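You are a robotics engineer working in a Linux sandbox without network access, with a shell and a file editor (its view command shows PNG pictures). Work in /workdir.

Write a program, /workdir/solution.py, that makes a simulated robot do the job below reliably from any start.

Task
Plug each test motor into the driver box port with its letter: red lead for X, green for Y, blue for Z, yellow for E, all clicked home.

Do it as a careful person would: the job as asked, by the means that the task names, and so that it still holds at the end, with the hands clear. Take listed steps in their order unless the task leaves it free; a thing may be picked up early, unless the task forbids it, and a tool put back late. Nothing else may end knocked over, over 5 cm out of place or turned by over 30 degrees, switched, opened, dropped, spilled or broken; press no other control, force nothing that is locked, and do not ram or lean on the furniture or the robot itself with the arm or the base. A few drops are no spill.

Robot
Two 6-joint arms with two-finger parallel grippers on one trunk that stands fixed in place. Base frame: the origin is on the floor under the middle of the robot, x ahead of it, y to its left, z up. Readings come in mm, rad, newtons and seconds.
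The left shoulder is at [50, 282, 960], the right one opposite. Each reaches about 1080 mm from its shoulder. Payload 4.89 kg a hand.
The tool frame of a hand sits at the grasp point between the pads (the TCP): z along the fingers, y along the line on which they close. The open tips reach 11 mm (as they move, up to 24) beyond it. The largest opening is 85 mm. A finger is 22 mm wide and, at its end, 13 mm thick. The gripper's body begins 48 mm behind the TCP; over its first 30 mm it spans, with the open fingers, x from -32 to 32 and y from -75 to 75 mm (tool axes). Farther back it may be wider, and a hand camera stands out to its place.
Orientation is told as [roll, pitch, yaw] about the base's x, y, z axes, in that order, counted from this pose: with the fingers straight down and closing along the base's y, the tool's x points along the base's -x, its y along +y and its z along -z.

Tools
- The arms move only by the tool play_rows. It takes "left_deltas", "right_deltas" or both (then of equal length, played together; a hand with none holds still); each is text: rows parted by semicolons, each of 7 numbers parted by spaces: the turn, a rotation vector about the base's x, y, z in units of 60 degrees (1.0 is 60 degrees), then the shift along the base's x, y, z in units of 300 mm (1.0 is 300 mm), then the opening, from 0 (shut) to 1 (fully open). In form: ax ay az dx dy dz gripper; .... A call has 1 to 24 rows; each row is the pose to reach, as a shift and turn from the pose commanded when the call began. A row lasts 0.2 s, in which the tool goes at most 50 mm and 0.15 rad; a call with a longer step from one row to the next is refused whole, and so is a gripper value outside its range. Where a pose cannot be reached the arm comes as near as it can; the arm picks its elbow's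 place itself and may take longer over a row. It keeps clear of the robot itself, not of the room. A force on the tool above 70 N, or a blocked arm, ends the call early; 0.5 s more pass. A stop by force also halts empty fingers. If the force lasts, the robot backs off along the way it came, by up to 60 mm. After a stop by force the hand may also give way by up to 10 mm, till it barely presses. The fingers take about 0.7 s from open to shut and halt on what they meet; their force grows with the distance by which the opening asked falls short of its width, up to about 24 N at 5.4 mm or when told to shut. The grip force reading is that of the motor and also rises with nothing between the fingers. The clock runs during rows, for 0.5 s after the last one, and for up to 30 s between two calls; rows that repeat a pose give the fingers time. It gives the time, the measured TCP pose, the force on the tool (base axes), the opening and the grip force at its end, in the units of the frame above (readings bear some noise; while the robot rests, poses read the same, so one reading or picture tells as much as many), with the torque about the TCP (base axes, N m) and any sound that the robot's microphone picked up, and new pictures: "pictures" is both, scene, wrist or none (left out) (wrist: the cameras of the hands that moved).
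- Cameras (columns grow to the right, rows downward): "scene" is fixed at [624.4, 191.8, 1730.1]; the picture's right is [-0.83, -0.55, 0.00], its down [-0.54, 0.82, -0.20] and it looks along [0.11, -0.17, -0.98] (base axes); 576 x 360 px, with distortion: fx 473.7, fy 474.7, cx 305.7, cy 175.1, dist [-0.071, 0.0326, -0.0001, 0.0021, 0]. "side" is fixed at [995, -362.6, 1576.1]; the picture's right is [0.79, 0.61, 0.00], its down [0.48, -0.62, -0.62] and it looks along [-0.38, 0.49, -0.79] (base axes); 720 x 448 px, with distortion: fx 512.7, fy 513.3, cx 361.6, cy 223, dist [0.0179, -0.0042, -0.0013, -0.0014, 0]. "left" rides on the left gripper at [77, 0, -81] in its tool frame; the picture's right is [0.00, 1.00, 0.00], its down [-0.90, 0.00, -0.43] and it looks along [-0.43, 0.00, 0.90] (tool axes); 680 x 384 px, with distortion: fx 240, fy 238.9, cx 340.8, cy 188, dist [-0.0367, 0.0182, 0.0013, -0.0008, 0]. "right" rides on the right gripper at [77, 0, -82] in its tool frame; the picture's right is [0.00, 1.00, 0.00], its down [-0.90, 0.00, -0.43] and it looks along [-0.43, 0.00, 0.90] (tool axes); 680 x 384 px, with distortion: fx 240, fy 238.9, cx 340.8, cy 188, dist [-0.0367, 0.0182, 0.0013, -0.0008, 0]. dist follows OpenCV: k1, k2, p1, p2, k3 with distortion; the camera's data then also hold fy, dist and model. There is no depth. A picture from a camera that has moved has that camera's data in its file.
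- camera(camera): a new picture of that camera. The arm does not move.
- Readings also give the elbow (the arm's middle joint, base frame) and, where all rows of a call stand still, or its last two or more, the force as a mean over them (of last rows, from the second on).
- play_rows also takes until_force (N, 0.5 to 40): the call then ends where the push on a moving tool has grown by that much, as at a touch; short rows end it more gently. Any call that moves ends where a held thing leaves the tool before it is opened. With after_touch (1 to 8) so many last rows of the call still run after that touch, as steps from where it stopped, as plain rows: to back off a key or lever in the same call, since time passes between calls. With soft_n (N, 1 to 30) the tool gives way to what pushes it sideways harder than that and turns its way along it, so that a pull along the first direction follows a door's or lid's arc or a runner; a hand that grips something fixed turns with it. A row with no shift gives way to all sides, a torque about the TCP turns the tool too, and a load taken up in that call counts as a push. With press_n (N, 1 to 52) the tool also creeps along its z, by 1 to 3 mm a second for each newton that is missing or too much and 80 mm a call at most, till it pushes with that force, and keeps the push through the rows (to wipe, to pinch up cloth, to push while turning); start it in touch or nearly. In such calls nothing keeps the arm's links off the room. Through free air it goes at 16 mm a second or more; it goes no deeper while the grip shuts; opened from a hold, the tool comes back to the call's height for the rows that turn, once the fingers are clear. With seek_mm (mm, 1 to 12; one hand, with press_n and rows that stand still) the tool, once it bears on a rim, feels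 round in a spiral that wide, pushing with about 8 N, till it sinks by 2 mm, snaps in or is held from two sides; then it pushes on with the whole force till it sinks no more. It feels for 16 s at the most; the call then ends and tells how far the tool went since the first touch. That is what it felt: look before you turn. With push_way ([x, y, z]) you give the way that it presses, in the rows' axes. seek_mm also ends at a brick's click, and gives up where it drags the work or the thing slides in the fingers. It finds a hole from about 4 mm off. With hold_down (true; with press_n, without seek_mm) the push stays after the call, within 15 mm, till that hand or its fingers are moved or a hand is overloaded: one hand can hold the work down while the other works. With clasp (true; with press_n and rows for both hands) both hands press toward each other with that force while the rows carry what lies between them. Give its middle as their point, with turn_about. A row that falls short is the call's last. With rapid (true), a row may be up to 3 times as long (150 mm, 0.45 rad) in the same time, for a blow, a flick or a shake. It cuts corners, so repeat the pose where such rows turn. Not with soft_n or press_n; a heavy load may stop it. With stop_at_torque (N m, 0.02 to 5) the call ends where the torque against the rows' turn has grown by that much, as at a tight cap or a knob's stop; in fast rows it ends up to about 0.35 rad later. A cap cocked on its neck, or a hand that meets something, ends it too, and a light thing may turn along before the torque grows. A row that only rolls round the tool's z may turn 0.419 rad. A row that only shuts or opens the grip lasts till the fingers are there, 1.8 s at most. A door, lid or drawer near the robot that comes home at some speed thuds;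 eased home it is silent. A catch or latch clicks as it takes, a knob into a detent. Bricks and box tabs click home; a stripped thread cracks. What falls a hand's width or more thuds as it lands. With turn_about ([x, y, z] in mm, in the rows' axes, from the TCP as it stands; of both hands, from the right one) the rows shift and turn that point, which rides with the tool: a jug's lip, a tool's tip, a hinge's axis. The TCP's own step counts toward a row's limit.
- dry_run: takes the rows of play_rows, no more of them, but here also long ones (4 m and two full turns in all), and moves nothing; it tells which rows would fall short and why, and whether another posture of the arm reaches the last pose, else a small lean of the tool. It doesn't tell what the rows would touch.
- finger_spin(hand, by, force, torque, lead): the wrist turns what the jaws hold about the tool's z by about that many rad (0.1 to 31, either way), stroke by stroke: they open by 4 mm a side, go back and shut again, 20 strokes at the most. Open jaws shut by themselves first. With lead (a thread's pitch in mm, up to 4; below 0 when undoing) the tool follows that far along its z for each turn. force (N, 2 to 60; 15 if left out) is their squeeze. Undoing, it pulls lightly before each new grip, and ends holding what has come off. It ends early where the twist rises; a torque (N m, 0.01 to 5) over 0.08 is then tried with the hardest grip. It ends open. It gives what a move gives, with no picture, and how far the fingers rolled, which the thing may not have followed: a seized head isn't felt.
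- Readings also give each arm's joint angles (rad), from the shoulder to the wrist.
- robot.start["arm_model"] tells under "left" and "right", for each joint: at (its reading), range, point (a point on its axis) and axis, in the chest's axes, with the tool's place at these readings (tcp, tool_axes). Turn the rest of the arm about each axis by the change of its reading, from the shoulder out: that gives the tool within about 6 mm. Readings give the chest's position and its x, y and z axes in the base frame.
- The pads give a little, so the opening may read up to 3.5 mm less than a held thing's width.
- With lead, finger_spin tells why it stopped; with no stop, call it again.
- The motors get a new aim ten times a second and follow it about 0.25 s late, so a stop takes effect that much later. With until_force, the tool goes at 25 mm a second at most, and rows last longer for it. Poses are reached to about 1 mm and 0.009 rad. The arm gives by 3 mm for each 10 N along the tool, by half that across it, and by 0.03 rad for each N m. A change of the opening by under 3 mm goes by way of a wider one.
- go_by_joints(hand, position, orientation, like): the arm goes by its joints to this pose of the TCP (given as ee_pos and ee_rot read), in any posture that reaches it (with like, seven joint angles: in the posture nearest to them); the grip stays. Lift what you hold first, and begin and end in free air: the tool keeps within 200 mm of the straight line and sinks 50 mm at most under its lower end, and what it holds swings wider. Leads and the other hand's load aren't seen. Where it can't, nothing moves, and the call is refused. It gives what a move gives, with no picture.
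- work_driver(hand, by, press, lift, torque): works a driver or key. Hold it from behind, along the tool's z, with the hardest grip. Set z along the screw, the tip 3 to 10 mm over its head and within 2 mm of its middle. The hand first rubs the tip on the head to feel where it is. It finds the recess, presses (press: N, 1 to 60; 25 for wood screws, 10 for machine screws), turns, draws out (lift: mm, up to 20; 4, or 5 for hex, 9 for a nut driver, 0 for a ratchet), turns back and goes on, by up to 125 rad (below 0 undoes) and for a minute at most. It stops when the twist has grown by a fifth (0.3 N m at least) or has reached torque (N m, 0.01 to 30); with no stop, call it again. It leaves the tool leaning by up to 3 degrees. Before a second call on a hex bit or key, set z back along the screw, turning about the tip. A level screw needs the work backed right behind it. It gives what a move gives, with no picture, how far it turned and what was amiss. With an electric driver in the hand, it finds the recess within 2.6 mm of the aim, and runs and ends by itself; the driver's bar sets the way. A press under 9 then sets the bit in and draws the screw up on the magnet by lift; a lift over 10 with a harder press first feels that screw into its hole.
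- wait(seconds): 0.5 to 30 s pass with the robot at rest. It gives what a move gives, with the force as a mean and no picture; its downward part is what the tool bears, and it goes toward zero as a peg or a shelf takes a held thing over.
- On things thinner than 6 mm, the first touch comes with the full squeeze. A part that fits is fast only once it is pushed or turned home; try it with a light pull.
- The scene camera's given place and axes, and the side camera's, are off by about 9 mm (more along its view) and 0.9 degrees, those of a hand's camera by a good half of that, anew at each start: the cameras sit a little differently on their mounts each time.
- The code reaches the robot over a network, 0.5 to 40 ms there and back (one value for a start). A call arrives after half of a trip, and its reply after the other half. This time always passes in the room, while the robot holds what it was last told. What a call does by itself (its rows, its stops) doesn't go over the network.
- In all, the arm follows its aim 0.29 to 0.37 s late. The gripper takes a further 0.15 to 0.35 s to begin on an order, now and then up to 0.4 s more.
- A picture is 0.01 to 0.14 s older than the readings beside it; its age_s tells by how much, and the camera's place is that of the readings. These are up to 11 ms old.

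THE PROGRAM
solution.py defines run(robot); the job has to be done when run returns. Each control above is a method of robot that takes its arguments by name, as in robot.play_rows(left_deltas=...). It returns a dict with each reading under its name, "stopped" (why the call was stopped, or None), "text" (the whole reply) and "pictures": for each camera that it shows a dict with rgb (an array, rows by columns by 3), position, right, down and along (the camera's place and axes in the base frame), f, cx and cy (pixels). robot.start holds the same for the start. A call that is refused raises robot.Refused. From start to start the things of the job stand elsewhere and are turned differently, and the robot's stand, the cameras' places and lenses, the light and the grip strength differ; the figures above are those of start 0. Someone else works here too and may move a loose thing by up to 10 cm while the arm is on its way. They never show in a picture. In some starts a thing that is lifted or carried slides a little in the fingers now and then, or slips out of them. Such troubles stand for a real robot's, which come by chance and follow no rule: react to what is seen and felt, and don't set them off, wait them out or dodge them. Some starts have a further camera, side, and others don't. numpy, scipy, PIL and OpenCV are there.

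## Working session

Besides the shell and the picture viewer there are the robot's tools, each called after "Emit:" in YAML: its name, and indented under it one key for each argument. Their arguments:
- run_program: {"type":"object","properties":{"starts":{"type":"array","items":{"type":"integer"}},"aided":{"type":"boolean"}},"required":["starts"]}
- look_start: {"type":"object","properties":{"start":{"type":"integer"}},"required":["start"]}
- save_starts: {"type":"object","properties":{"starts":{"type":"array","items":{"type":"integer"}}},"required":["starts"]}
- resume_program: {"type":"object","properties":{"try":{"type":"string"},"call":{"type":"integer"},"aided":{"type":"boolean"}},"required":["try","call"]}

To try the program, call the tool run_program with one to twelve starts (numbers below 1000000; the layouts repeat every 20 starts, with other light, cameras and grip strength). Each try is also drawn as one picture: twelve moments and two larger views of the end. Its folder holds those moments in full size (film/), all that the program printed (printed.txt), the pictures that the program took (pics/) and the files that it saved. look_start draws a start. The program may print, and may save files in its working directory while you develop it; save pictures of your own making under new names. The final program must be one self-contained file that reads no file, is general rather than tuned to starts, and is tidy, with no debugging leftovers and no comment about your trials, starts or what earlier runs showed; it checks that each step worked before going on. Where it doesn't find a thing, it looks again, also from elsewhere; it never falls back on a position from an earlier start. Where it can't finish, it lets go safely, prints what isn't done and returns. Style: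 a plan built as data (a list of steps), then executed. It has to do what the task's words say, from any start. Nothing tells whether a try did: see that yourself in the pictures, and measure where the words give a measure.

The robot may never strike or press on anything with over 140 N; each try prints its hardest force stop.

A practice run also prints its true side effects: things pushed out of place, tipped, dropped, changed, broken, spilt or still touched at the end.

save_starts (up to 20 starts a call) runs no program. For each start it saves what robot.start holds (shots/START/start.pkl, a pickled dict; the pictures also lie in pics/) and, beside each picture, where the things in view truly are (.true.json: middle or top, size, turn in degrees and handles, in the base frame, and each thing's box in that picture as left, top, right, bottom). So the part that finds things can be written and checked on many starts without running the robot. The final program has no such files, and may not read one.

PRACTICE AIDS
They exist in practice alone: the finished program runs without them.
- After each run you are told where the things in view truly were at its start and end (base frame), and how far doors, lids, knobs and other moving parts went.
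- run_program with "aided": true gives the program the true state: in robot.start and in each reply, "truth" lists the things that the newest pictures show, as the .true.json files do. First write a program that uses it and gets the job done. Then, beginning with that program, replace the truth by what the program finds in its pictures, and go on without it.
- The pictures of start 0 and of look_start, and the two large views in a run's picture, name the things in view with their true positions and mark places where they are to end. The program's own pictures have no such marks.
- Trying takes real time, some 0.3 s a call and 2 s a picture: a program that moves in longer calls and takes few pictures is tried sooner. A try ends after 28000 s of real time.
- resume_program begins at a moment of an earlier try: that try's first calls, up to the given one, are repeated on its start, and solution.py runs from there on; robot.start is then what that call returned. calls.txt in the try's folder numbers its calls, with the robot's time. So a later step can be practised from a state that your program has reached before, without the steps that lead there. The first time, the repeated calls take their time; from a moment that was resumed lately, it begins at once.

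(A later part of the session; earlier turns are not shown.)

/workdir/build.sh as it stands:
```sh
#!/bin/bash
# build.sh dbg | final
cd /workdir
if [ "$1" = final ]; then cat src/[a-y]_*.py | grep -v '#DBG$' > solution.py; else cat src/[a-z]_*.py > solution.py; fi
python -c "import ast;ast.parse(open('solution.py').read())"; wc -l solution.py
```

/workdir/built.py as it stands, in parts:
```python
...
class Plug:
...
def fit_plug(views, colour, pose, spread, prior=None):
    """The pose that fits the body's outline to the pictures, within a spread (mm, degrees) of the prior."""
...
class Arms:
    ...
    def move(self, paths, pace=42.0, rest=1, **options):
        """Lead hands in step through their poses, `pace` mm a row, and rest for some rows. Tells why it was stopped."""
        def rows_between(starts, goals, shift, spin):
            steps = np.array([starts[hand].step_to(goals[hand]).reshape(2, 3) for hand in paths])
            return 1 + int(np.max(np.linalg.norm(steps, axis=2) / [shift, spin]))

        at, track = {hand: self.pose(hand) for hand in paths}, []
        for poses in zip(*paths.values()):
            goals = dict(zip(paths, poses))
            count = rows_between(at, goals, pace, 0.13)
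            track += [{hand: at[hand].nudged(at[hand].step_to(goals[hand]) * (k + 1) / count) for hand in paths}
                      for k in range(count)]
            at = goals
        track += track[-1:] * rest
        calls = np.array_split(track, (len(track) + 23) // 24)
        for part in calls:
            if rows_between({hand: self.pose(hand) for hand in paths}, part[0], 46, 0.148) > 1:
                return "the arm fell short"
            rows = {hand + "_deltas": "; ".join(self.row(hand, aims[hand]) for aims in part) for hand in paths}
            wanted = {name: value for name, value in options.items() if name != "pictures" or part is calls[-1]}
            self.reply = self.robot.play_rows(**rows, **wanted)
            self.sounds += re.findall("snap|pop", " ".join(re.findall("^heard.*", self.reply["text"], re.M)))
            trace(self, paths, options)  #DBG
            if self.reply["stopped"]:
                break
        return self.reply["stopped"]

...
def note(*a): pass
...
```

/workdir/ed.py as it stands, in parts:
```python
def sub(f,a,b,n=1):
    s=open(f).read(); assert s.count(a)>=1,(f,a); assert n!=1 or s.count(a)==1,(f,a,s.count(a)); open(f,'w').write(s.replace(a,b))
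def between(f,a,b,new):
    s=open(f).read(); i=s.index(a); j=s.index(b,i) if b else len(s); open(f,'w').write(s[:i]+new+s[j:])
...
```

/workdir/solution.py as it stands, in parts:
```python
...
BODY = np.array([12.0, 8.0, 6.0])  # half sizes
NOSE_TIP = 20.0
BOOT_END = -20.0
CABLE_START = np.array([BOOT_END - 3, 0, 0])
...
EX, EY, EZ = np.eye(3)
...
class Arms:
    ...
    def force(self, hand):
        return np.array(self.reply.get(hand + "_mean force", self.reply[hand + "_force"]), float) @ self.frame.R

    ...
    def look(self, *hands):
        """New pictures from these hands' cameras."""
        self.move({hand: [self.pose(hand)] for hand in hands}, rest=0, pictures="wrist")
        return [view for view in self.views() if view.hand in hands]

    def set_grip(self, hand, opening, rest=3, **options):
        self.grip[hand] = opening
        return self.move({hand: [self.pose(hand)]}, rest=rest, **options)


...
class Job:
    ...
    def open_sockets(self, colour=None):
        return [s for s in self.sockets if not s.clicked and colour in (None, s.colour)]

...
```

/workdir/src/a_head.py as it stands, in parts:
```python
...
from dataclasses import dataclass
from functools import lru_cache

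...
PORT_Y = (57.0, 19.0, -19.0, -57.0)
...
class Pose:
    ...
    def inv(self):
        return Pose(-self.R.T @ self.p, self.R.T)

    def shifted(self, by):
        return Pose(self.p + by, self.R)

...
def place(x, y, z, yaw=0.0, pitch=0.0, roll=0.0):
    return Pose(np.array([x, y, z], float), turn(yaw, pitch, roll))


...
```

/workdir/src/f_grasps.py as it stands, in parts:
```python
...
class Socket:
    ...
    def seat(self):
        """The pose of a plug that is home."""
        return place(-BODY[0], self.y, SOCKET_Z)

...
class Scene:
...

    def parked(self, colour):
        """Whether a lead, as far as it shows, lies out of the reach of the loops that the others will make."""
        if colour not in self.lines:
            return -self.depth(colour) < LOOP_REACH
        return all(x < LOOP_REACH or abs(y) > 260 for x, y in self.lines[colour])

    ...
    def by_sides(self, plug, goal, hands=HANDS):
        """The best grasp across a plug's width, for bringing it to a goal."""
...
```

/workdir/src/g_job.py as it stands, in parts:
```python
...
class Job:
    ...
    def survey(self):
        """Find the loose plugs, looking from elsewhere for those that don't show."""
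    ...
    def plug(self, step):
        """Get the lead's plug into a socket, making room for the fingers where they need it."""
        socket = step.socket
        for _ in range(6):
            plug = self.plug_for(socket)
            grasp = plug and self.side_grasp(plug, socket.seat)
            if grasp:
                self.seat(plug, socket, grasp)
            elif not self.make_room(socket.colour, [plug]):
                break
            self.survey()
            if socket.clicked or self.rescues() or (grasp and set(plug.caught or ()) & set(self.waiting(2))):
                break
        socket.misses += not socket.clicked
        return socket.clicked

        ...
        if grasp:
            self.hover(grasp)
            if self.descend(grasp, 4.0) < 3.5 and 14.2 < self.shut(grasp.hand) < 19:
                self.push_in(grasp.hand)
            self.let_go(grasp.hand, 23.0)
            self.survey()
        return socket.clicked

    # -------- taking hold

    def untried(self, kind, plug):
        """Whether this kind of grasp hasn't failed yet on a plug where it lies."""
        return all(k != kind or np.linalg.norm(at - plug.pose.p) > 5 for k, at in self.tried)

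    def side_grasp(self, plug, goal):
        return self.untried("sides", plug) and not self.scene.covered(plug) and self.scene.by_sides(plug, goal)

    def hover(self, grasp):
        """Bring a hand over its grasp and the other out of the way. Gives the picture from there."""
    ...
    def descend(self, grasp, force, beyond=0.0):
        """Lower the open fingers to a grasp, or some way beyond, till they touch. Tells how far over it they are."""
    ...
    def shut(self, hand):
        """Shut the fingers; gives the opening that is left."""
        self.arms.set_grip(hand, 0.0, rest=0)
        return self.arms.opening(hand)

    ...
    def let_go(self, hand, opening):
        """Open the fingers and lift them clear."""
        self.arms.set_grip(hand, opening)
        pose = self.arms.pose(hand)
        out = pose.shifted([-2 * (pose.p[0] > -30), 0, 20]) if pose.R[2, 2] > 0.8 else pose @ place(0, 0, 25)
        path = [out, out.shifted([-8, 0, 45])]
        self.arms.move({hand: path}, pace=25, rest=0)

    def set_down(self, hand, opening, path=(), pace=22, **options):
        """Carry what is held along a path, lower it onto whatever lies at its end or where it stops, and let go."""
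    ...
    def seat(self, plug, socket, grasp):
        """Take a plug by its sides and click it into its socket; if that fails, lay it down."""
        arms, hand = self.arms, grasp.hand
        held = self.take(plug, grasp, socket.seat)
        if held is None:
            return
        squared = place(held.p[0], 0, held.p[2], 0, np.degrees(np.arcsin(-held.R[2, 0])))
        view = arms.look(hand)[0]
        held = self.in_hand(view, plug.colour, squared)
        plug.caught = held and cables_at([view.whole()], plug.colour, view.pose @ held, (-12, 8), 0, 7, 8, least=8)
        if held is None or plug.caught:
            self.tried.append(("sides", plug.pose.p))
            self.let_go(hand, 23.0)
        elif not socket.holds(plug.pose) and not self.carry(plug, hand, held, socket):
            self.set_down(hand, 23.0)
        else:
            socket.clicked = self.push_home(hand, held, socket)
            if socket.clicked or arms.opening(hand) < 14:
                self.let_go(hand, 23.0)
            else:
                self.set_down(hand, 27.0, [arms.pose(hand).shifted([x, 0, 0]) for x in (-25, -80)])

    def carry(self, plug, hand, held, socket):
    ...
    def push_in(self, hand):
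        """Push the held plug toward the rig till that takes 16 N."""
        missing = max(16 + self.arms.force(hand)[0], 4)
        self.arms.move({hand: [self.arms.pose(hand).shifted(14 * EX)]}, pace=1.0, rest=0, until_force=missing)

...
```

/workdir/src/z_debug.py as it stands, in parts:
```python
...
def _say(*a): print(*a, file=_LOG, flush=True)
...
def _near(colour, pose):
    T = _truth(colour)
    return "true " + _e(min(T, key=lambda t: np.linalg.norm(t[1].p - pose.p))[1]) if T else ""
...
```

View /workdir/v/a.png

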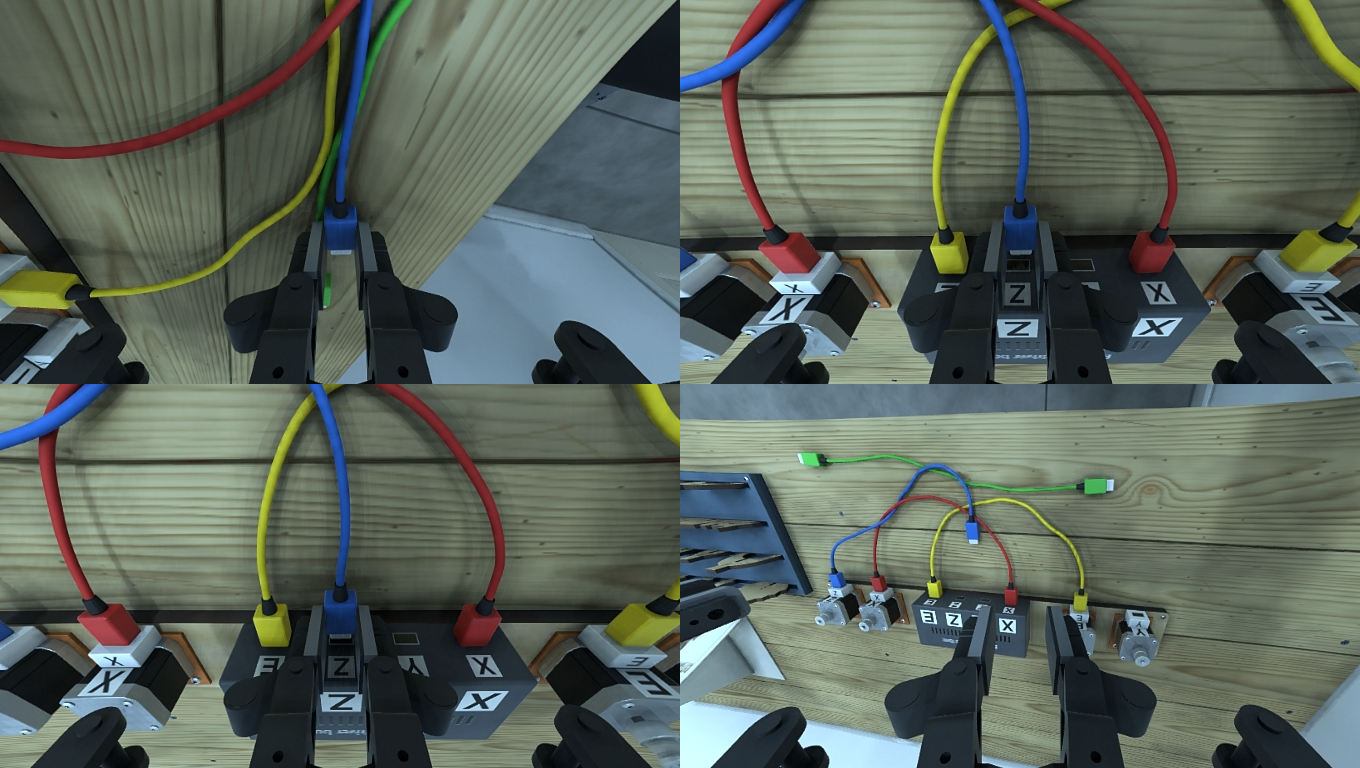

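```bash
cd /workdir && cat e4.py; cat ed.py; sed -n '/^class Socket/,/^class Scene/p' src/f_grasps.py | head -40; sed -n '/    def by_sides/,/    def by_ends/p' src/f_grasps.py; cat sm.sh; grep -n "askew\|pressed" src/*.py
```

```text
_plug = Job.plug
def plug(job, step):
    """lever both plugs of a finished lead askew"""
    ok = _plug(job, step); a = job.arms
    if ok and not job.open_sockets(step.colour) and step.colour in ("red", "blue") and job.arms.frame.p[0] > 860:
        for s, ang in zip([q for q in job.sockets if q.colour == step.colour], (-8, 13)):
            p = Plug(s.colour, s.seat); g = job.scene.by_sides(p, s.seat)
            held = g and job.take(p, g, s.seat)
            if held:
                m = place(0, s.y, SOCKET_Z)
                a.move({g.hand: [m @ place(-1.0, 0, 0, ang) @ m.inv() @ s.seat @ held.inv()]}, rest=2)
                _say("FORCED SKEW"); job.let_go(g.hand, 24)
            job.survey()
    return ok
Job.plug = plug
def sub(f,a,b,n=1):
    s=open(f).read(); assert s.count(a)>=1,(f,a); assert n!=1 or s.count(a)==1,(f,a,s.count(a)); open(f,'w').write(s.replace(a,b))
def between(f,a,b,new):
    s=open(f).read(); i=s.index(a); j=s.index(b,i) if b else len(s); open(f,'w').write(s[:i]+new+s[j:])
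H='src/a_head.py'; B='src/b_rig.py'; C='src/c_leads.py'; F='src/f_grasps.py'; G='src/g_job.py'; A='src/e_arms.py'; Z='src/z_debug.py'
class Socket:
    name: str
    colour: str
    y: float
    clicked: bool = False
    pressed: bool = False
    misses: int = 0

    @property
    def seat(self):
        """The pose of a plug that is home."""
        return place(-BODY[0], self.y, SOCKET_Z)

    def holds(self, pose):
        """Whether a plug at this pose has its nose in the socket."""
        return bool((abs(self.seat.inv()(pose.p)) < [8, 4, 5]).all() and abs(pose.heading) < 20)


@dataclass
class Grasp:
    """A way to take hold: `kind` is "sides" or "ends" of a plug, or "cable", which has a `path` to pull along."""
    kind: str
    hand: str
    pose: Pose
    opening: float
    cost: float
    path: list = None


@lru_cache
def hand_points(opening):
    """Points on the outside of a hand, in its own frame."""
    gap = opening / 2
    profile = np.array([(11, gap, 12), (11, gap, 0), (11, gap + 6.5, 0), (11, gap + 6.5, 7), (11, gap + 13, 8),
                        (11, gap + 13, 40), (13, gap + 30, 42), (18, gap + 31, 60), (19, 70, 95), (19, 72, 122)])
    edge = np.vstack([np.linspace(a, b, int(np.linalg.norm(b - a) / 6) + 1, endpoint=False)
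                      for a, b in zip(profile, profile[1:])])
    fingers = [edge * [across, side, 1] for across in (-1, -0.33, 0.33, 1) for side in (-1, 1)]
    return np.vstack(fingers + [np.mgrid[-97:56:19.0, -45:46:15.0, 104:105].reshape(3, -1).T])

    def by_sides(self, plug, goal, hands=HANDS):
        """The best grasp across a plug's width, for bringing it to a goal."""
        lying = levelled(plug.pose)
        beside = bool(cables_at(self.views, plug.colour, lying, (-14, 12), 10, 20, -4))
        floor = max(lying.p[2] - 4.5, 5.0 if beside else 1.5)
        options = []
        for lean, roll, opening in itertools.product((20, 12, 28), (0, -8, 8), (27.0, 22.0)):
            hold = place(-1.5, 0, 0, 0, -lean, roll)
            pose = lowered(lying @ hold, opening, floor)
            room = self.room(pose, opening, plug)
            for hand in hands if room > 2 else ():
                strain = max(self.arms.strain(hand, p) for p in (pose, goal @ place(0, 0, 0, 0, -lean)))
                awkward = abs(lean - (12 if beside else 20)) / 20 + abs(roll) / 8 + (opening < 25) / 2 + beside
                crossing = max(-SIDE[hand] * (pose.p[1] + goal.p[1]), 0) / 200
                if strain < 1:
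                    options.append(Grasp("sides", hand, pose, opening, awkward + crossing + strain + 4 / room))
        return cheapest(options)

    def resting_cost(self, plug, pose):
        """How unfit a place is for leaving a plug there, to be taken by its sides next."""
        room = min(self.room(lowered(pose @ place(-1.5, 0, 0, 0, -20), 27.0, 1.5), 27.0, plug),
                   *(np.linalg.norm(other.pose.p - pose.p) - 30 for other in self.loose if other is not plug), 12)
        cables = len(cables_at(self.views, plug.colour, pose, (-20, 20), 0, 22, -4))
        seated = [s for s in self.sockets if s.colour == plug.colour and s.clicked]
        taut = max([np.linalg.norm(pose([BOOT_END, 0, 0]) - [-50, s.y, 0]) - CABLE_LENGTH + 50 for s in seated] + [0])
        strain = min(self.arms.strain(hand, pose @ place(0, 0, 0, 0, -25)) for hand in HANDS)
        twin = self.twin(plug)
        before, after = (np.linalg.norm(p.p - twin.pose.p) if twin else 0 for p in (plug.pose, pose))
        shove = max(before - after, 0)
        return (12 - room) / 3 + cables + outside(pose.p) / 10 + taut / 5 + shove / 12 + 3 * max(strain - 0.6, 0)

    def by_ends(self, plug, hands=HANDS):
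#!/bin/bash
# one-line summary per try plus anomalies
for d in runs/$1_*; do echo "== ${d##*start}: $(grep -c '^survey' $d/log.txt) surveys, $(grep -c '^to ' $d/log.txt) moves, $(grep -c '^ aim' $d/log.txt) aims, $(grep -c '^ ends' $d/log.txt) ends, minx $(grep '^survey' $d/log.txt | grep -oE '\(-[0-9]+' | tr -d '(' | sort -n | head -1) | $(tail -1 $d/printed.txt)"; ./lg.sh $d | grep -E "MISMATCH|pop|thud|left the|^ cable|tip over|reach|limit|step save|None$" | grep -v "^step park" | cut -c1-130 | awk '!s[$0]++' | head -${2:-8}; done
src/f_grasps.py:25:    pressed: bool = False
src/f_grasps.py:175:    def askew(self, socket):
src/g_job.py:223:                        and not socket.pressed and self.scene.askew(socket)][:1]
src/g_job.py:359:        socket.pressed = True
```

```bash
cd /workdir && cp -r src src_v6 && python - <<'E'
from ed import *
between(F,'    def askew(self, socket):','    def parked(self','''    @cached_property
    def seated(self):
        """The poses of the plugs in their sockets, by the sockets' y."""
        return {s.y: fit_plug(self.views, s.colour, s.seat, (3, 2, 3, 1, 8, 10)) for s in self.sockets if s.clicked}

    def tilt(self, socket):
        """By how many degrees a socket's plug is tipped up about its nose, told by its height among its like."""
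        heights = [pose.p[2] for y, pose in self.seated.items() if (y in PORT_Y) == (socket.y in PORT_Y)]
        return np.degrees((self.seated[socket.y].p[2] - np.median(heights)) / PIVOT.p[0])

    def askew(self, socket):
        """Whether a socket's plug is levered to one side, up or down, or partly out."""
        pose = self.seated[socket.y]
        return max(abs(pose.heading), abs(self.tilt(socket))) > 3.5 or pose.p[0] < socket.seat.p[0] - 1.8

''')
sub(H,'from functools import lru_cache','from functools import cached_property, lru_cache')
between(G,'        socket = step.socket\n        socket.pressed = True','    # -------- taking hold','''        socket, arms = step.socket, self.arms
        socket.pressed = True
        grasp = self.scene.by_sides(Plug(step.colour, socket.seat), socket.seat)
        if grasp:
            nose = socket.seat @ PIVOT
            righting = nose @ place(0, 0, 0, pitch=-np.clip(self.scene.tilt(socket), -10, 10)) @ nose.inv()
            note("tilt", self.scene.tilt(socket))  #DBG
            self.hover(grasp)
            if self.descend(grasp, 4.0) < 3.5 and 14.2 < self.shut(grasp.hand) < 19:
                arms.move({grasp.hand: [righting @ arms.pose(grasp.hand)]}, rest=2)
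                self.push_in(grasp.hand)
            self.let_go(grasp.hand, 23.0)
            self.survey()
        return socket.clicked

''')
sub(A,'''            if self.reply["stopped"]:
                break
''','''            if "left the tool" in str(self.reply["stopped"]):
                print("What was held has slipped out of the fingers.")
            if self.reply["stopped"]:
                break
''')
sub(G,'''            else:
                self.set_down(hand, 27.0, [arms.pose(hand).shifted([x, 0, 0]) for x in (-25, -80)])''','''            else:
                print(f"The {plug.colour} plug didn't click into {socket.name}, so it is laid down again.")
                self.set_down(hand, 27.0, [arms.pose(hand).shifted([x, 0, 0]) for x in (-25, -80)])''')
E
sed -n 1,20p src/f_grasps.py; grep -n "left the" runs/023_*/log.txt | head -3 | cut -c1-330
```

```text
# ---------------------------------------------------------------- where the fingers can go

RIG_BOXES = [((1, -266, 0), (115, 266, 12)), ((0, -81, 0), (71, 81, BOX_TOP))]
RIG_BOXES += [((x0, y - half, 0), (x1, y + half, top)) for y in MOTOR_Y
              for x0, x1, half, top in ((0, 12, 12, 37), (6, 60, 28, 16), (11, 55, 22, 59), (23, 41, 9, 86))]
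WORK_AREA = (np.array([-205.0, -285.0]), np.array([-66.0, 315.0]))
LOOP_REACH = -149.0  # no seated lead comes farther out
LANES = (-205.0, -195.0, -186.0, -176.0, -167.0)  # between the loops and the table's edge
INLAND = (-125.0, -110.0, -95.0)  # between the lanes and the rig
BRINK = -218.0  # a plug farther out might fall off the table
SPAN = 378.0  # between a lead's plugs when it is drawn straight
TAUT = 345.0  # between the ends of a cable that draws its far plug along
DANGLING = 412.0  # a plug held this high has all of its lead off the table
FAR = np.array([1000.0, 0.0])


@dataclass
class Socket:
runs/023_start197/log.txt:315:   #209 519.4 l(-198.8 67.8 15.5|-81 -0 0) off [ 0.4 -0.   3. ] F[-1.4 -0.3  7.3] o0.0  stopped in row 1 (left hand): the held thing left the tool; the commanded pose is now the measured one 
runs/023_start217/log.txt:176:   #115 297.6 l(-15.9 50.3 31.1|0 -10 -2) off [ 4.9 -6.7 -0.1] F[-7.8  0.8  1.2] o0.0 {'press_n': 16, 'seek_mm': 5} stopped in row 4 (left hand): the held thing left the tool; the commanded pose is now the measured one ['the left tool went since the first touch: [4.8, -5.9, -0.3]']
```

```bash
cd /workdir && python - <<'E'
from ed import *
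sub(F,'/ PIVOT.p[0])','/ NOSE_MIDDLE)')
sub(G,'nose = socket.seat @ PIVOT','nose = socket.seat @ place(NOSE_MIDDLE, 0, 0)')
sub(H,'NOSE_TIP = 20.0\n','NOSE_MIDDLE = 16.0\nNOSE_TIP = 20.0\n')
E
cat > e7.py <<'E'

_plug = Job.plug
def plug(job, step):
    """tip both plugs of some finished leads up or down; pull lightly at a tipped one"""
    ok = _plug(job, step); a = job.arms
    if ok and not job.open_sockets(step.colour) and step.colour in ("red", "blue"):
        angs = (8, -8) if step.colour == "red" else (12, 12)
        for s, ang in zip([q for q in job.sockets if q.colour == step.colour], angs):
            p = Plug(s.colour, s.seat); g = job.scene.by_sides(p, s.seat); h = g.hand
            job.hover(g); job.descend(g, 4.0); job.shut(h)
            m = s.seat @ place(16, 0, 0); p0 = a.pose(h)
            for k in (0.5, 1):
                a.move({h: [m @ place(-1.0 * k, 0, 0, 0, ang * k) @ m.inv() @ p0]}, rest=2, pictures="wrist")
                _say("EXP tipped", s.name, ang * k, a.force(h), _near(s.colour, s.seat), a.sounds)
            a.set_grip(h, 25); a.look(h); _say("EXP released", _near(s.colour, s.seat), a.sounds)
            if s.name == "motor Z":
                job.shut(h)
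                for k in range(5):
                    a.move({h: [a.pose(h).shifted(-0.7 * EX)]}, rest=2, pictures="wrist")
                    _say("EXP pull", a.force(h), _near(s.colour, s.seat), a.sounds)
            job.let_go(h, 24)
            job.survey()
    return ok
Job.plug = plug
_press = Job.press
def press(job, step):
    _say("EXP before", step.socket.name, _near(step.colour, step.socket.seat))
    ok = _press(job, step)
    _say("EXP after", step.socket.name, _near(step.colour, step.socket.seat), job.scene.tilt(step.socket) if ok else None)
    return ok
Job.press = press
E
./build.sh dbg && cat e7.py >> solution.py
```

```text
1756 solution.py
```

Emit:
run_program:
  starts: [262,265,278]
  aided: true

```text
start 262: the program ran to its end; ended at 691 s after 308 calls; force stops 0; side effects: none; picture: runs/031_start262/film.png
truly, at the start (base frame, mm): red motor lead middle [816.0, 168.0, 742.0]; red plug middle [800.0, 357.0, 746.0], turned 6.0 degrees; red plug middle [822.0, -21.0, 746.0], turned -179.0 degrees; green motor lead middle [650.0, 141.0, 742.0]; green plug middle [642.0, 331.0, 746.0], turned 3.0 degrees; green plug middle [659.0, -49.0, 746.0], turned -177.0 degrees; blue motor lead middle [696.0, 73.0, 742.0]; blue plug middle [701.0, 263.0, 746.0], turned -2.0 degrees; blue plug middle [691.0, -117.0, 746.0], turned 178.0 degrees; yellow motor lead middle [790.0, 100.0, 742.0]; yellow plug middle [768.0, 288.0, 746.0], turned 8.0 degrees; yellow plug middle [806.0, -89.0, 746.0], turned -177.0 degrees; flank rib middle [687.0, -253.0, 778.0], turned -90.0 degrees; loin rib middle [687.0, -345.0, 773.0], turned -90.0 degrees; chest rib middle [799.0, -253.0, 781.0], turned -90.0 degrees; dinosaur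 spine middle [743.0, -375.0, 772.0], turned -90.0 degrees
truly, at the end (base frame, mm): red motor lead middle [740.0, 79.0, 754.0]; red plug middle [829.0, 177.0, 767.0], turned -90.0 degrees; red plug middle [830.0, -30.0, 767.0], turned -90.0 degrees; green motor lead middle [740.0, 242.0, 755.0]; green plug middle [830.0, 345.0, 766.0], turned -90.0 degrees; green plug middle [830.0, 138.0, 766.0], turned -90.0 degrees; blue motor lead middle [739.0, -1.0, 757.0]; blue plug middle [830.0, 101.0, 766.0], turned -90.0 degrees; blue plug middle [828.0, -105.0, 767.0], turned -90.0 degrees; yellow motor lead middle [740.0, 164.0, 753.0]; yellow plug middle [830.0, 269.0, 766.0], turned -90.0 degrees; yellow plug middle [830.0, 63.0, 766.0], turned -90.0 degrees; flank rib middle [687.0, -253.0, 778.0], turned -90.0 degrees; chest rib middle [799.0, -253.0, 781.0], turned -90.0 degrees; neck frill middle [855.0, -257.0, 780.0], turned -90.0 degrees; large tail bone middle [799.0, -343.0, 769.0], turned -90.0 degrees
All four leads are clicked home.

start 265: the program ran to its end; ended at 660 s after 277 calls; force stops 0; side effects: none; picture: runs/031_start265/film.png
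truly, at the start (base frame, mm): red motor lead middle [771.0, 135.0, 742.0]; red plug middle [747.0, 324.0, 746.0], turned 7.0 degrees; red plug middle [794.0, -53.0, 746.0], turned -173.0 degrees; green motor lead middle [705.0, -52.0, 742.0]; green plug middle [716.0, 138.0, 746.0], turned -3.0 degrees; green plug middle [694.0, -242.0, 746.0], turned 177.0 degrees; blue motor lead middle [726.0, 10.0, 742.0]; blue plug middle [735.0, 199.0, 746.0], turned -3.0 degrees; blue plug middle [717.0, -180.0, 746.0], turned 177.0 degrees; yellow motor lead middle [834.0, 46.0, 742.0]; yellow plug middle [840.0, 236.0, 746.0], turned -2.0 degrees; yellow plug middle [829.0, -144.0, 746.0], turned 178.0 degrees; flank rib middle [737.0, -303.0, 778.0], turned -90.0 degrees; loin rib middle [737.0, -395.0, 773.0], turned -90.0 degrees; chest rib middle [849.0, -303.0, 781.0], turned -90.0 degrees
truly, at the end (base frame, mm): red motor lead middle [790.0, 25.0, 755.0]; red plug middle [879.0, 127.0, 767.0], turned -92.0 degrees; red plug middle [880.0, -80.0, 767.0], turned -90.0 degrees; green motor lead middle [790.0, 192.0, 754.0]; green plug middle [880.0, 294.0, 766.0], turned -90.0 degrees; green plug middle [880.0, 89.0, 766.0], turned -90.0 degrees; blue motor lead middle [790.0, -45.0, 755.0]; blue plug middle [880.0, 51.0, 766.0], turned -90.0 degrees; blue plug middle [879.0, -155.0, 767.0], turned -90.0 degrees; yellow motor lead middle [791.0, 111.0, 752.0]; yellow plug middle [880.0, 220.0, 766.0], turned -90.0 degrees; yellow plug middle [880.0, 13.0, 766.0], turned -90.0 degrees; flank rib middle [737.0, -303.0, 778.0], turned -90.0 degrees; chest rib middle [849.0, -303.0, 781.0], turned -90.0 degrees; neck frill middle [905.0, -307.0, 780.0], turned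 -90.0 degrees; loin rib middle [737.0, -395.0, 773.0], turned -90.0 degrees
All four leads are clicked home.

start 278: the program ran to its end; ended at 594 s after 256 calls; force stops 0; side effects: none; picture: runs/031_start278/film.png
truly, at the start (base frame, mm): red motor lead middle [820.0, 175.0, 742.0]; red plug middle [857.0, 361.0, 746.0], turned 0.0 degrees; red plug middle [788.0, -11.0, 746.0], turned -175.0 degrees; green motor lead middle [693.0, 107.0, 742.0]; green plug middle [689.0, 297.0, 746.0], turned 1.0 degrees; green plug middle [697.0, -83.0, 746.0], turned -179.0 degrees; blue motor lead middle [732.0, 2.0, 742.0]; blue plug middle [766.0, 189.0, 746.0], turned -10.0 degrees; blue plug middle [698.0, -185.0, 746.0], turned 170.0 degrees; yellow motor lead middle [835.0, 96.0, 744.0]; yellow plug middle [799.0, 283.0, 746.0], turned 12.0 degrees; yellow plug middle [865.0, -91.0, 746.0], turned -170.0 degrees; flank rib middle [737.0, -303.0, 778.0], turned -90.0 degrees; loin rib middle [737.0, -395.0, 773.0], turned -90.0 degrees; chest rib middle [849.0, -303.0, 781.0], turned -90.0 degrees
truly, at the end (base frame, mm): red motor lead middle [791.0, 29.0, 754.0]; red plug middle [879.0, 127.0, 767.0], turned -90.0 degrees; red plug middle [880.0, -80.0, 766.0], turned -90.0 degrees; green motor lead middle [790.0, 193.0, 755.0]; green plug middle [880.0, 295.0, 766.0], turned -90.0 degrees; green plug middle [880.0, 89.0, 766.0], turned -90.0 degrees; blue motor lead middle [790.0, -43.0, 757.0]; blue plug middle [880.0, 50.0, 766.0], turned -90.0 degrees; blue plug middle [878.0, -155.0, 767.0], turned -90.0 degrees; yellow motor lead middle [790.0, 114.0, 754.0]; yellow plug middle [880.0, 220.0, 766.0], turned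 -90.0 degrees; yellow plug middle [880.0, 13.0, 767.0], turned -90.0 degrees; flank rib middle [737.0, -303.0, 778.0], turned -90.0 degrees; chest rib middle [849.0, -303.0, 781.0], turned -90.0 degrees; neck frill middle [905.0, -307.0, 780.0], turned -90.0 degrees; loin rib middle [737.0, -395.0, 773.0], turned -90.0 degrees
All four leads are clicked home.
```

```bash
cd /workdir; cp solution_final_v1.py solution.py; for d in runs/031_*; do echo == $d; cat $d/printed.txt; grep -E "^EXP|^tilt|step press" $d/log.txt | cut -c1-130; done
```

```text
== runs/031_start262
All four leads are clicked home.
EXP tipped port X 4.0 [ 3.7 -3.2  0.2] true (-11.8 57.2 27.1|-1 3 0) []
EXP tipped port X 8 [ 7.1 -4.5 -1.4] true (-12.7 57.2 28.5|-1 8 0) []
EXP released true (-12.7 57.2 27.4|-1 7 0) []
EXP tipped motor X -4.0 [ 1.3 -3.   0. ] true (-11.9 -149.9 24.7|-0 -4 -0) []
EXP tipped motor X -8 [ 4.8 -0.3  0.1] true (-12.9 -149.8 23.4|-1 -8 0) []
EXP released true (-12.9 -149.9 23.5|-0 -7 0) []
EXP tipped port Z 6.0 [-3.1 -1.3 -0.5] true (-11.8 -18.9 27.4|-0 6 -0) []
EXP tipped port Z 12 [-1.1 -0.1 -2.2] true (-12.7 -18.9 29.8|-0 12 0) []
EXP released true (-12.8 -18.9 28.4|-0 7 -0) []
EXP tipped motor Z 6.0 [-2.9 -1.   1.8] true (-12.0 -224.9 27.3|-0 5 0) []
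EXP tipped motor Z 12 [-2.  -0.7 -0.3] true (-12.9 -224.9 29.8|-0 12 0) []
EXP released true (-13.0 -224.9 27.4|-0 7 -0) []
EXP pull [ 0.8 -2.7  0.1] true (-13.0 -225.0 27.4|1 6 0) []
EXP pull [ 2.2 -0.8  0. ] true (-13.0 -225.0 27.4|1 6 0) []
EXP pull [ 5.7 -0.8 -0. ] true (-13.0 -225.0 27.4|1 6 0) []
EXP pull [ 7.9 -1.6 -0.2] true (-13.0 -225.0 27.4|1 6 0) []
EXP pull [ 8.2 -2.2 -0.1] true (-14.0 -225.0 27.4|1 6 0) []
step press blue port Z
EXP before port Z true (-12.8 -18.9 27.4|-0 7 -0)
tilt 4.6620960895735495
EXP after port Z true (-11.8 -18.9 26.1|-0 2 0) 1.1465556683672018
step press red motor X
EXP before motor X true (-12.9 -149.9 24.5|-0 -7 0)
tilt -8.73626424079869
EXP after motor X true (-11.9 -149.9 27.1|-0 3 0) 1.2418690425846732
== runs/031_start265
All four leads are clicked home.
EXP tipped port Z 6.0 [ 2.3 -2.1 -0.9] true (-13.0 -19.0 27.1|0 2 -0) []
EXP tipped port Z 12 [ 1.2 -1.6  1.8] true (-12.9 -19.0 28.6|0 9 0) []
EXP released true (-12.9 -19.0 27.5|0 7 -0) []
EXP tipped motor Z 6.0 [-2.3 -1.6 -0.3] true (-11.8 -225.0 27.4|0 6 0) []
EXP tipped motor Z 12 [-1.6 -2.1  0.1] true (-12.7 -225.0 29.8|0 12 -0) []
EXP released true (-12.8 -225.0 28.5|0 7 -0) []
EXP pull [ 0.1 -0.2 -0.2] true (-12.8 -225.0 28.5|0 7 -0) []
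EXP pull [ 2.9 -0.5 -0.1] true (-12.8 -225.0 27.5|0 7 -0) []
EXP pull [ 5.1 -1.2 -0.2] true (-12.8 -225.0 27.5|0 7 -0) []
EXP pull [ 5.  -0.9 -0.3] true (-12.8 -225.0 27.5|0 7 -0) []
EXP pull [ 7.5 -1.5  0.2] true (-12.8 -225.0 27.4|0 6 0) []
EXP tipped port X 4.0 [-0.3 -2.3  1.8] true (-12.0 57.1 27.3|-1 4 0) []
EXP tipped port X 8 [ 3.2 -3.4  0.7] true (-13.0 57.1 28.6|-1 8 0) []
EXP released true (-13.0 57.1 27.4|-1 6 -0) []
EXP tipped motor X -4.0 [ 3.2 -2.2  0.3] true (-11.8 -150.0 24.7|0 -5 0) []
EXP tipped motor X -8 [ 3.3 -2.3  1. ] true (-12.8 -150.0 23.4|0 -8 0) []
EXP released true (-12.8 -150.0 24.5|0 -7 0) []
step press blue port Z
EXP before port Z true (-12.9 -19.0 27.4|0 6 0)
tilt 4.786911148691116
EXP after port Z true (-12.0 -19.0 26.1|0 1 0) 0.2779830112671755
step press red motor X
EXP before motor X true (-12.8 -150.0 24.6|0 -6 0)
tilt -9.45520881908567
EXP after motor X true (-11.9 -150.0 27.2|0 3 0) -0.05279302359533683
== runs/031_start278
All four leads are clicked home.
EXP tipped port X 4.0 [-1.   0.5 -0.4] true (-11.7 57.2 27.1|-0 4 0) []
EXP tipped port X 8 [ 1.8 -1.6 -1.1] true (-11.7 57.2 28.4|-0 8 0) []
EXP released true (-12.7 57.2 27.2|-0 6 0) []
EXP tipped motor X -4.0 [ 1.4 -0.9  0.1] true (-11.8 -149.8 24.6|-0 -3 -0) []
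EXP tipped motor X -8 [ 2.3 -1.8  0.2] true (-11.8 -149.8 23.3|-0 -7 -0) []
EXP released true (-12.8 -149.8 24.4|-0 -6 -0) []
EXP tipped port Z 6.0 [-1.2  1.3  0. ] true (-11.7 -19.8 27.2|-0 6 0) []
EXP tipped port Z 12 [-1.2  0.9  0.8] true (-12.7 -19.8 29.6|-0 12 0) []
EXP released true (-12.7 -19.8 28.3|-0 7 0) []
EXP tipped motor Z 6.0 [-0.3  0.2  0.2] true (-11.8 -224.8 27.2|-0 6 0) []
EXP tipped motor Z 12 [-0.4 -0.4  0.5] true (-12.7 -224.8 29.6|-0 12 0) []
EXP released true (-12.8 -224.8 28.3|-0 7 0) []
EXP pull [ 3.2 -0.  -0.2] true (-12.8 -224.8 28.3|-0 7 0) []
EXP pull [ 3.1 -0.  -0.1] true (-12.8 -224.8 28.3|-0 7 0) []
EXP pull [7.5 2.  0.1] true (-12.8 -224.8 27.3|-0 7 0) []
EXP pull [7.5 1.3 0.2] true (-12.8 -224.8 27.3|-0 7 0) []
EXP pull [8.2 1.1 0.1] true (-13.8 -224.8 27.2|-0 6 0) []
step press blue port Z
EXP before port Z true (-12.7 -19.8 27.2|-0 6 0)
tilt 3.986222311515972
EXP after port Z true (-11.8 -19.8 25.9|-0 2 0) 0.7554846633434146
step press yellow port E
EXP before port E true (-11.8 -56.8 25.8|-0 0 0)
tilt -4.006883163278783
EXP after port E true (-11.8 -56.8 27.0|-0 3 0) -0.3030649606158163
step press red motor X
EXP before motor X true (-12.8 -149.8 24.4|-0 -6 -0)
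tilt -7.924426660677603
EXP after motor X true (-11.8 -149.8 25.9|-0 2 0) -0.20088489428528425
```

```bash
cd /workdir && ./build.sh final && awk 'length>120' solution.py | wc -l && grep -n -i "DBG\|truth\|debug\|pickle\|open(\|note(\|trace(\|_say" solution.py; python - <<'E'
import ast,re,collections
s=open('solution.py').read(); t=ast.parse(s)
names=[n.name for n in ast.walk(t) if isinstance(n,(ast.FunctionDef,ast.ClassDef))]+[x.id for n in t.body if isinstance(n,ast.Assign) for tt in n.targets for x in ast.walk(tt) if isinstance(x,ast.Name)]+[a.asname or a.name for n in t.body if isinstance(n,(ast.Import,ast.ImportFrom)) for a in n.names]
c=collections.Counter(re.findall(r'\w+',s)); print('used once:',[n for n in names if c[n]<2])
import solution
E
diff solution_final_v1.py solution.py; cp solution.py solution_final_v2.py
```

```text
1693 solution.py
0
used once: ['__matmul__', '__call__']
14c14
< from functools import lru_cache
---
> from functools import cached_property, lru_cache
35a36
> NOSE_MIDDLE = 16.0
672a674,675
>             if "left the tool" in str(self.reply["stopped"]):
>                 print("What was held has slipped out of the fingers.")
870a874,883
>     @cached_property
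>     def seated(self):
>         """The poses of the plugs in their sockets, by the sockets' y."""
>         return {s.y: fit_plug(self.views, s.colour, s.seat, (3, 2, 3, 1, 8, 10)) for s in self.sockets if s.clicked}
> 
>     def tilt(self, socket):
>         """By how many degrees a socket's plug is tipped up about its nose, told by its height among its like."""
>         heights = [pose.p[2] for y, pose in self.seated.items() if (y in PORT_Y) == (socket.y in PORT_Y)]
>         return np.degrees((self.seated[socket.y].p[2] - np.median(heights)) / NOSE_MIDDLE)
> 
872,874c885,887
<         """Whether a socket's plug has been levered to one side, or partly out."""
<         pose = fit_plug(self.views, socket.colour, socket.seat, (3, 2, 0.5, 1, 1, 10))
<         return abs(pose.heading) > 3.5 or pose.p[0] < socket.seat.p[0] - 1.6
---
>         """Whether a socket's plug is levered to one side, up or down, or partly out."""
>         pose = self.seated[socket.y]
>         return max(abs(pose.heading), abs(self.tilt(socket))) > 3.5 or pose.p[0] < socket.seat.p[0] - 1.8
1389c1402
<         socket = step.socket
---
>         socket, arms = step.socket, self.arms
1392a1406,1407
>             nose = socket.seat @ place(NOSE_MIDDLE, 0, 0)
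>             righting = nose @ place(0, 0, 0, pitch=-np.clip(self.scene.tilt(socket), -10, 10)) @ nose.inv()
1394a1410
>                 arms.move({grasp.hand: [righting @ arms.pose(grasp.hand)]}, rest=2)
1608a1625
>                 print(f"The {plug.colour} plug didn't click into {socket.name}, so it is laid down again.")
```

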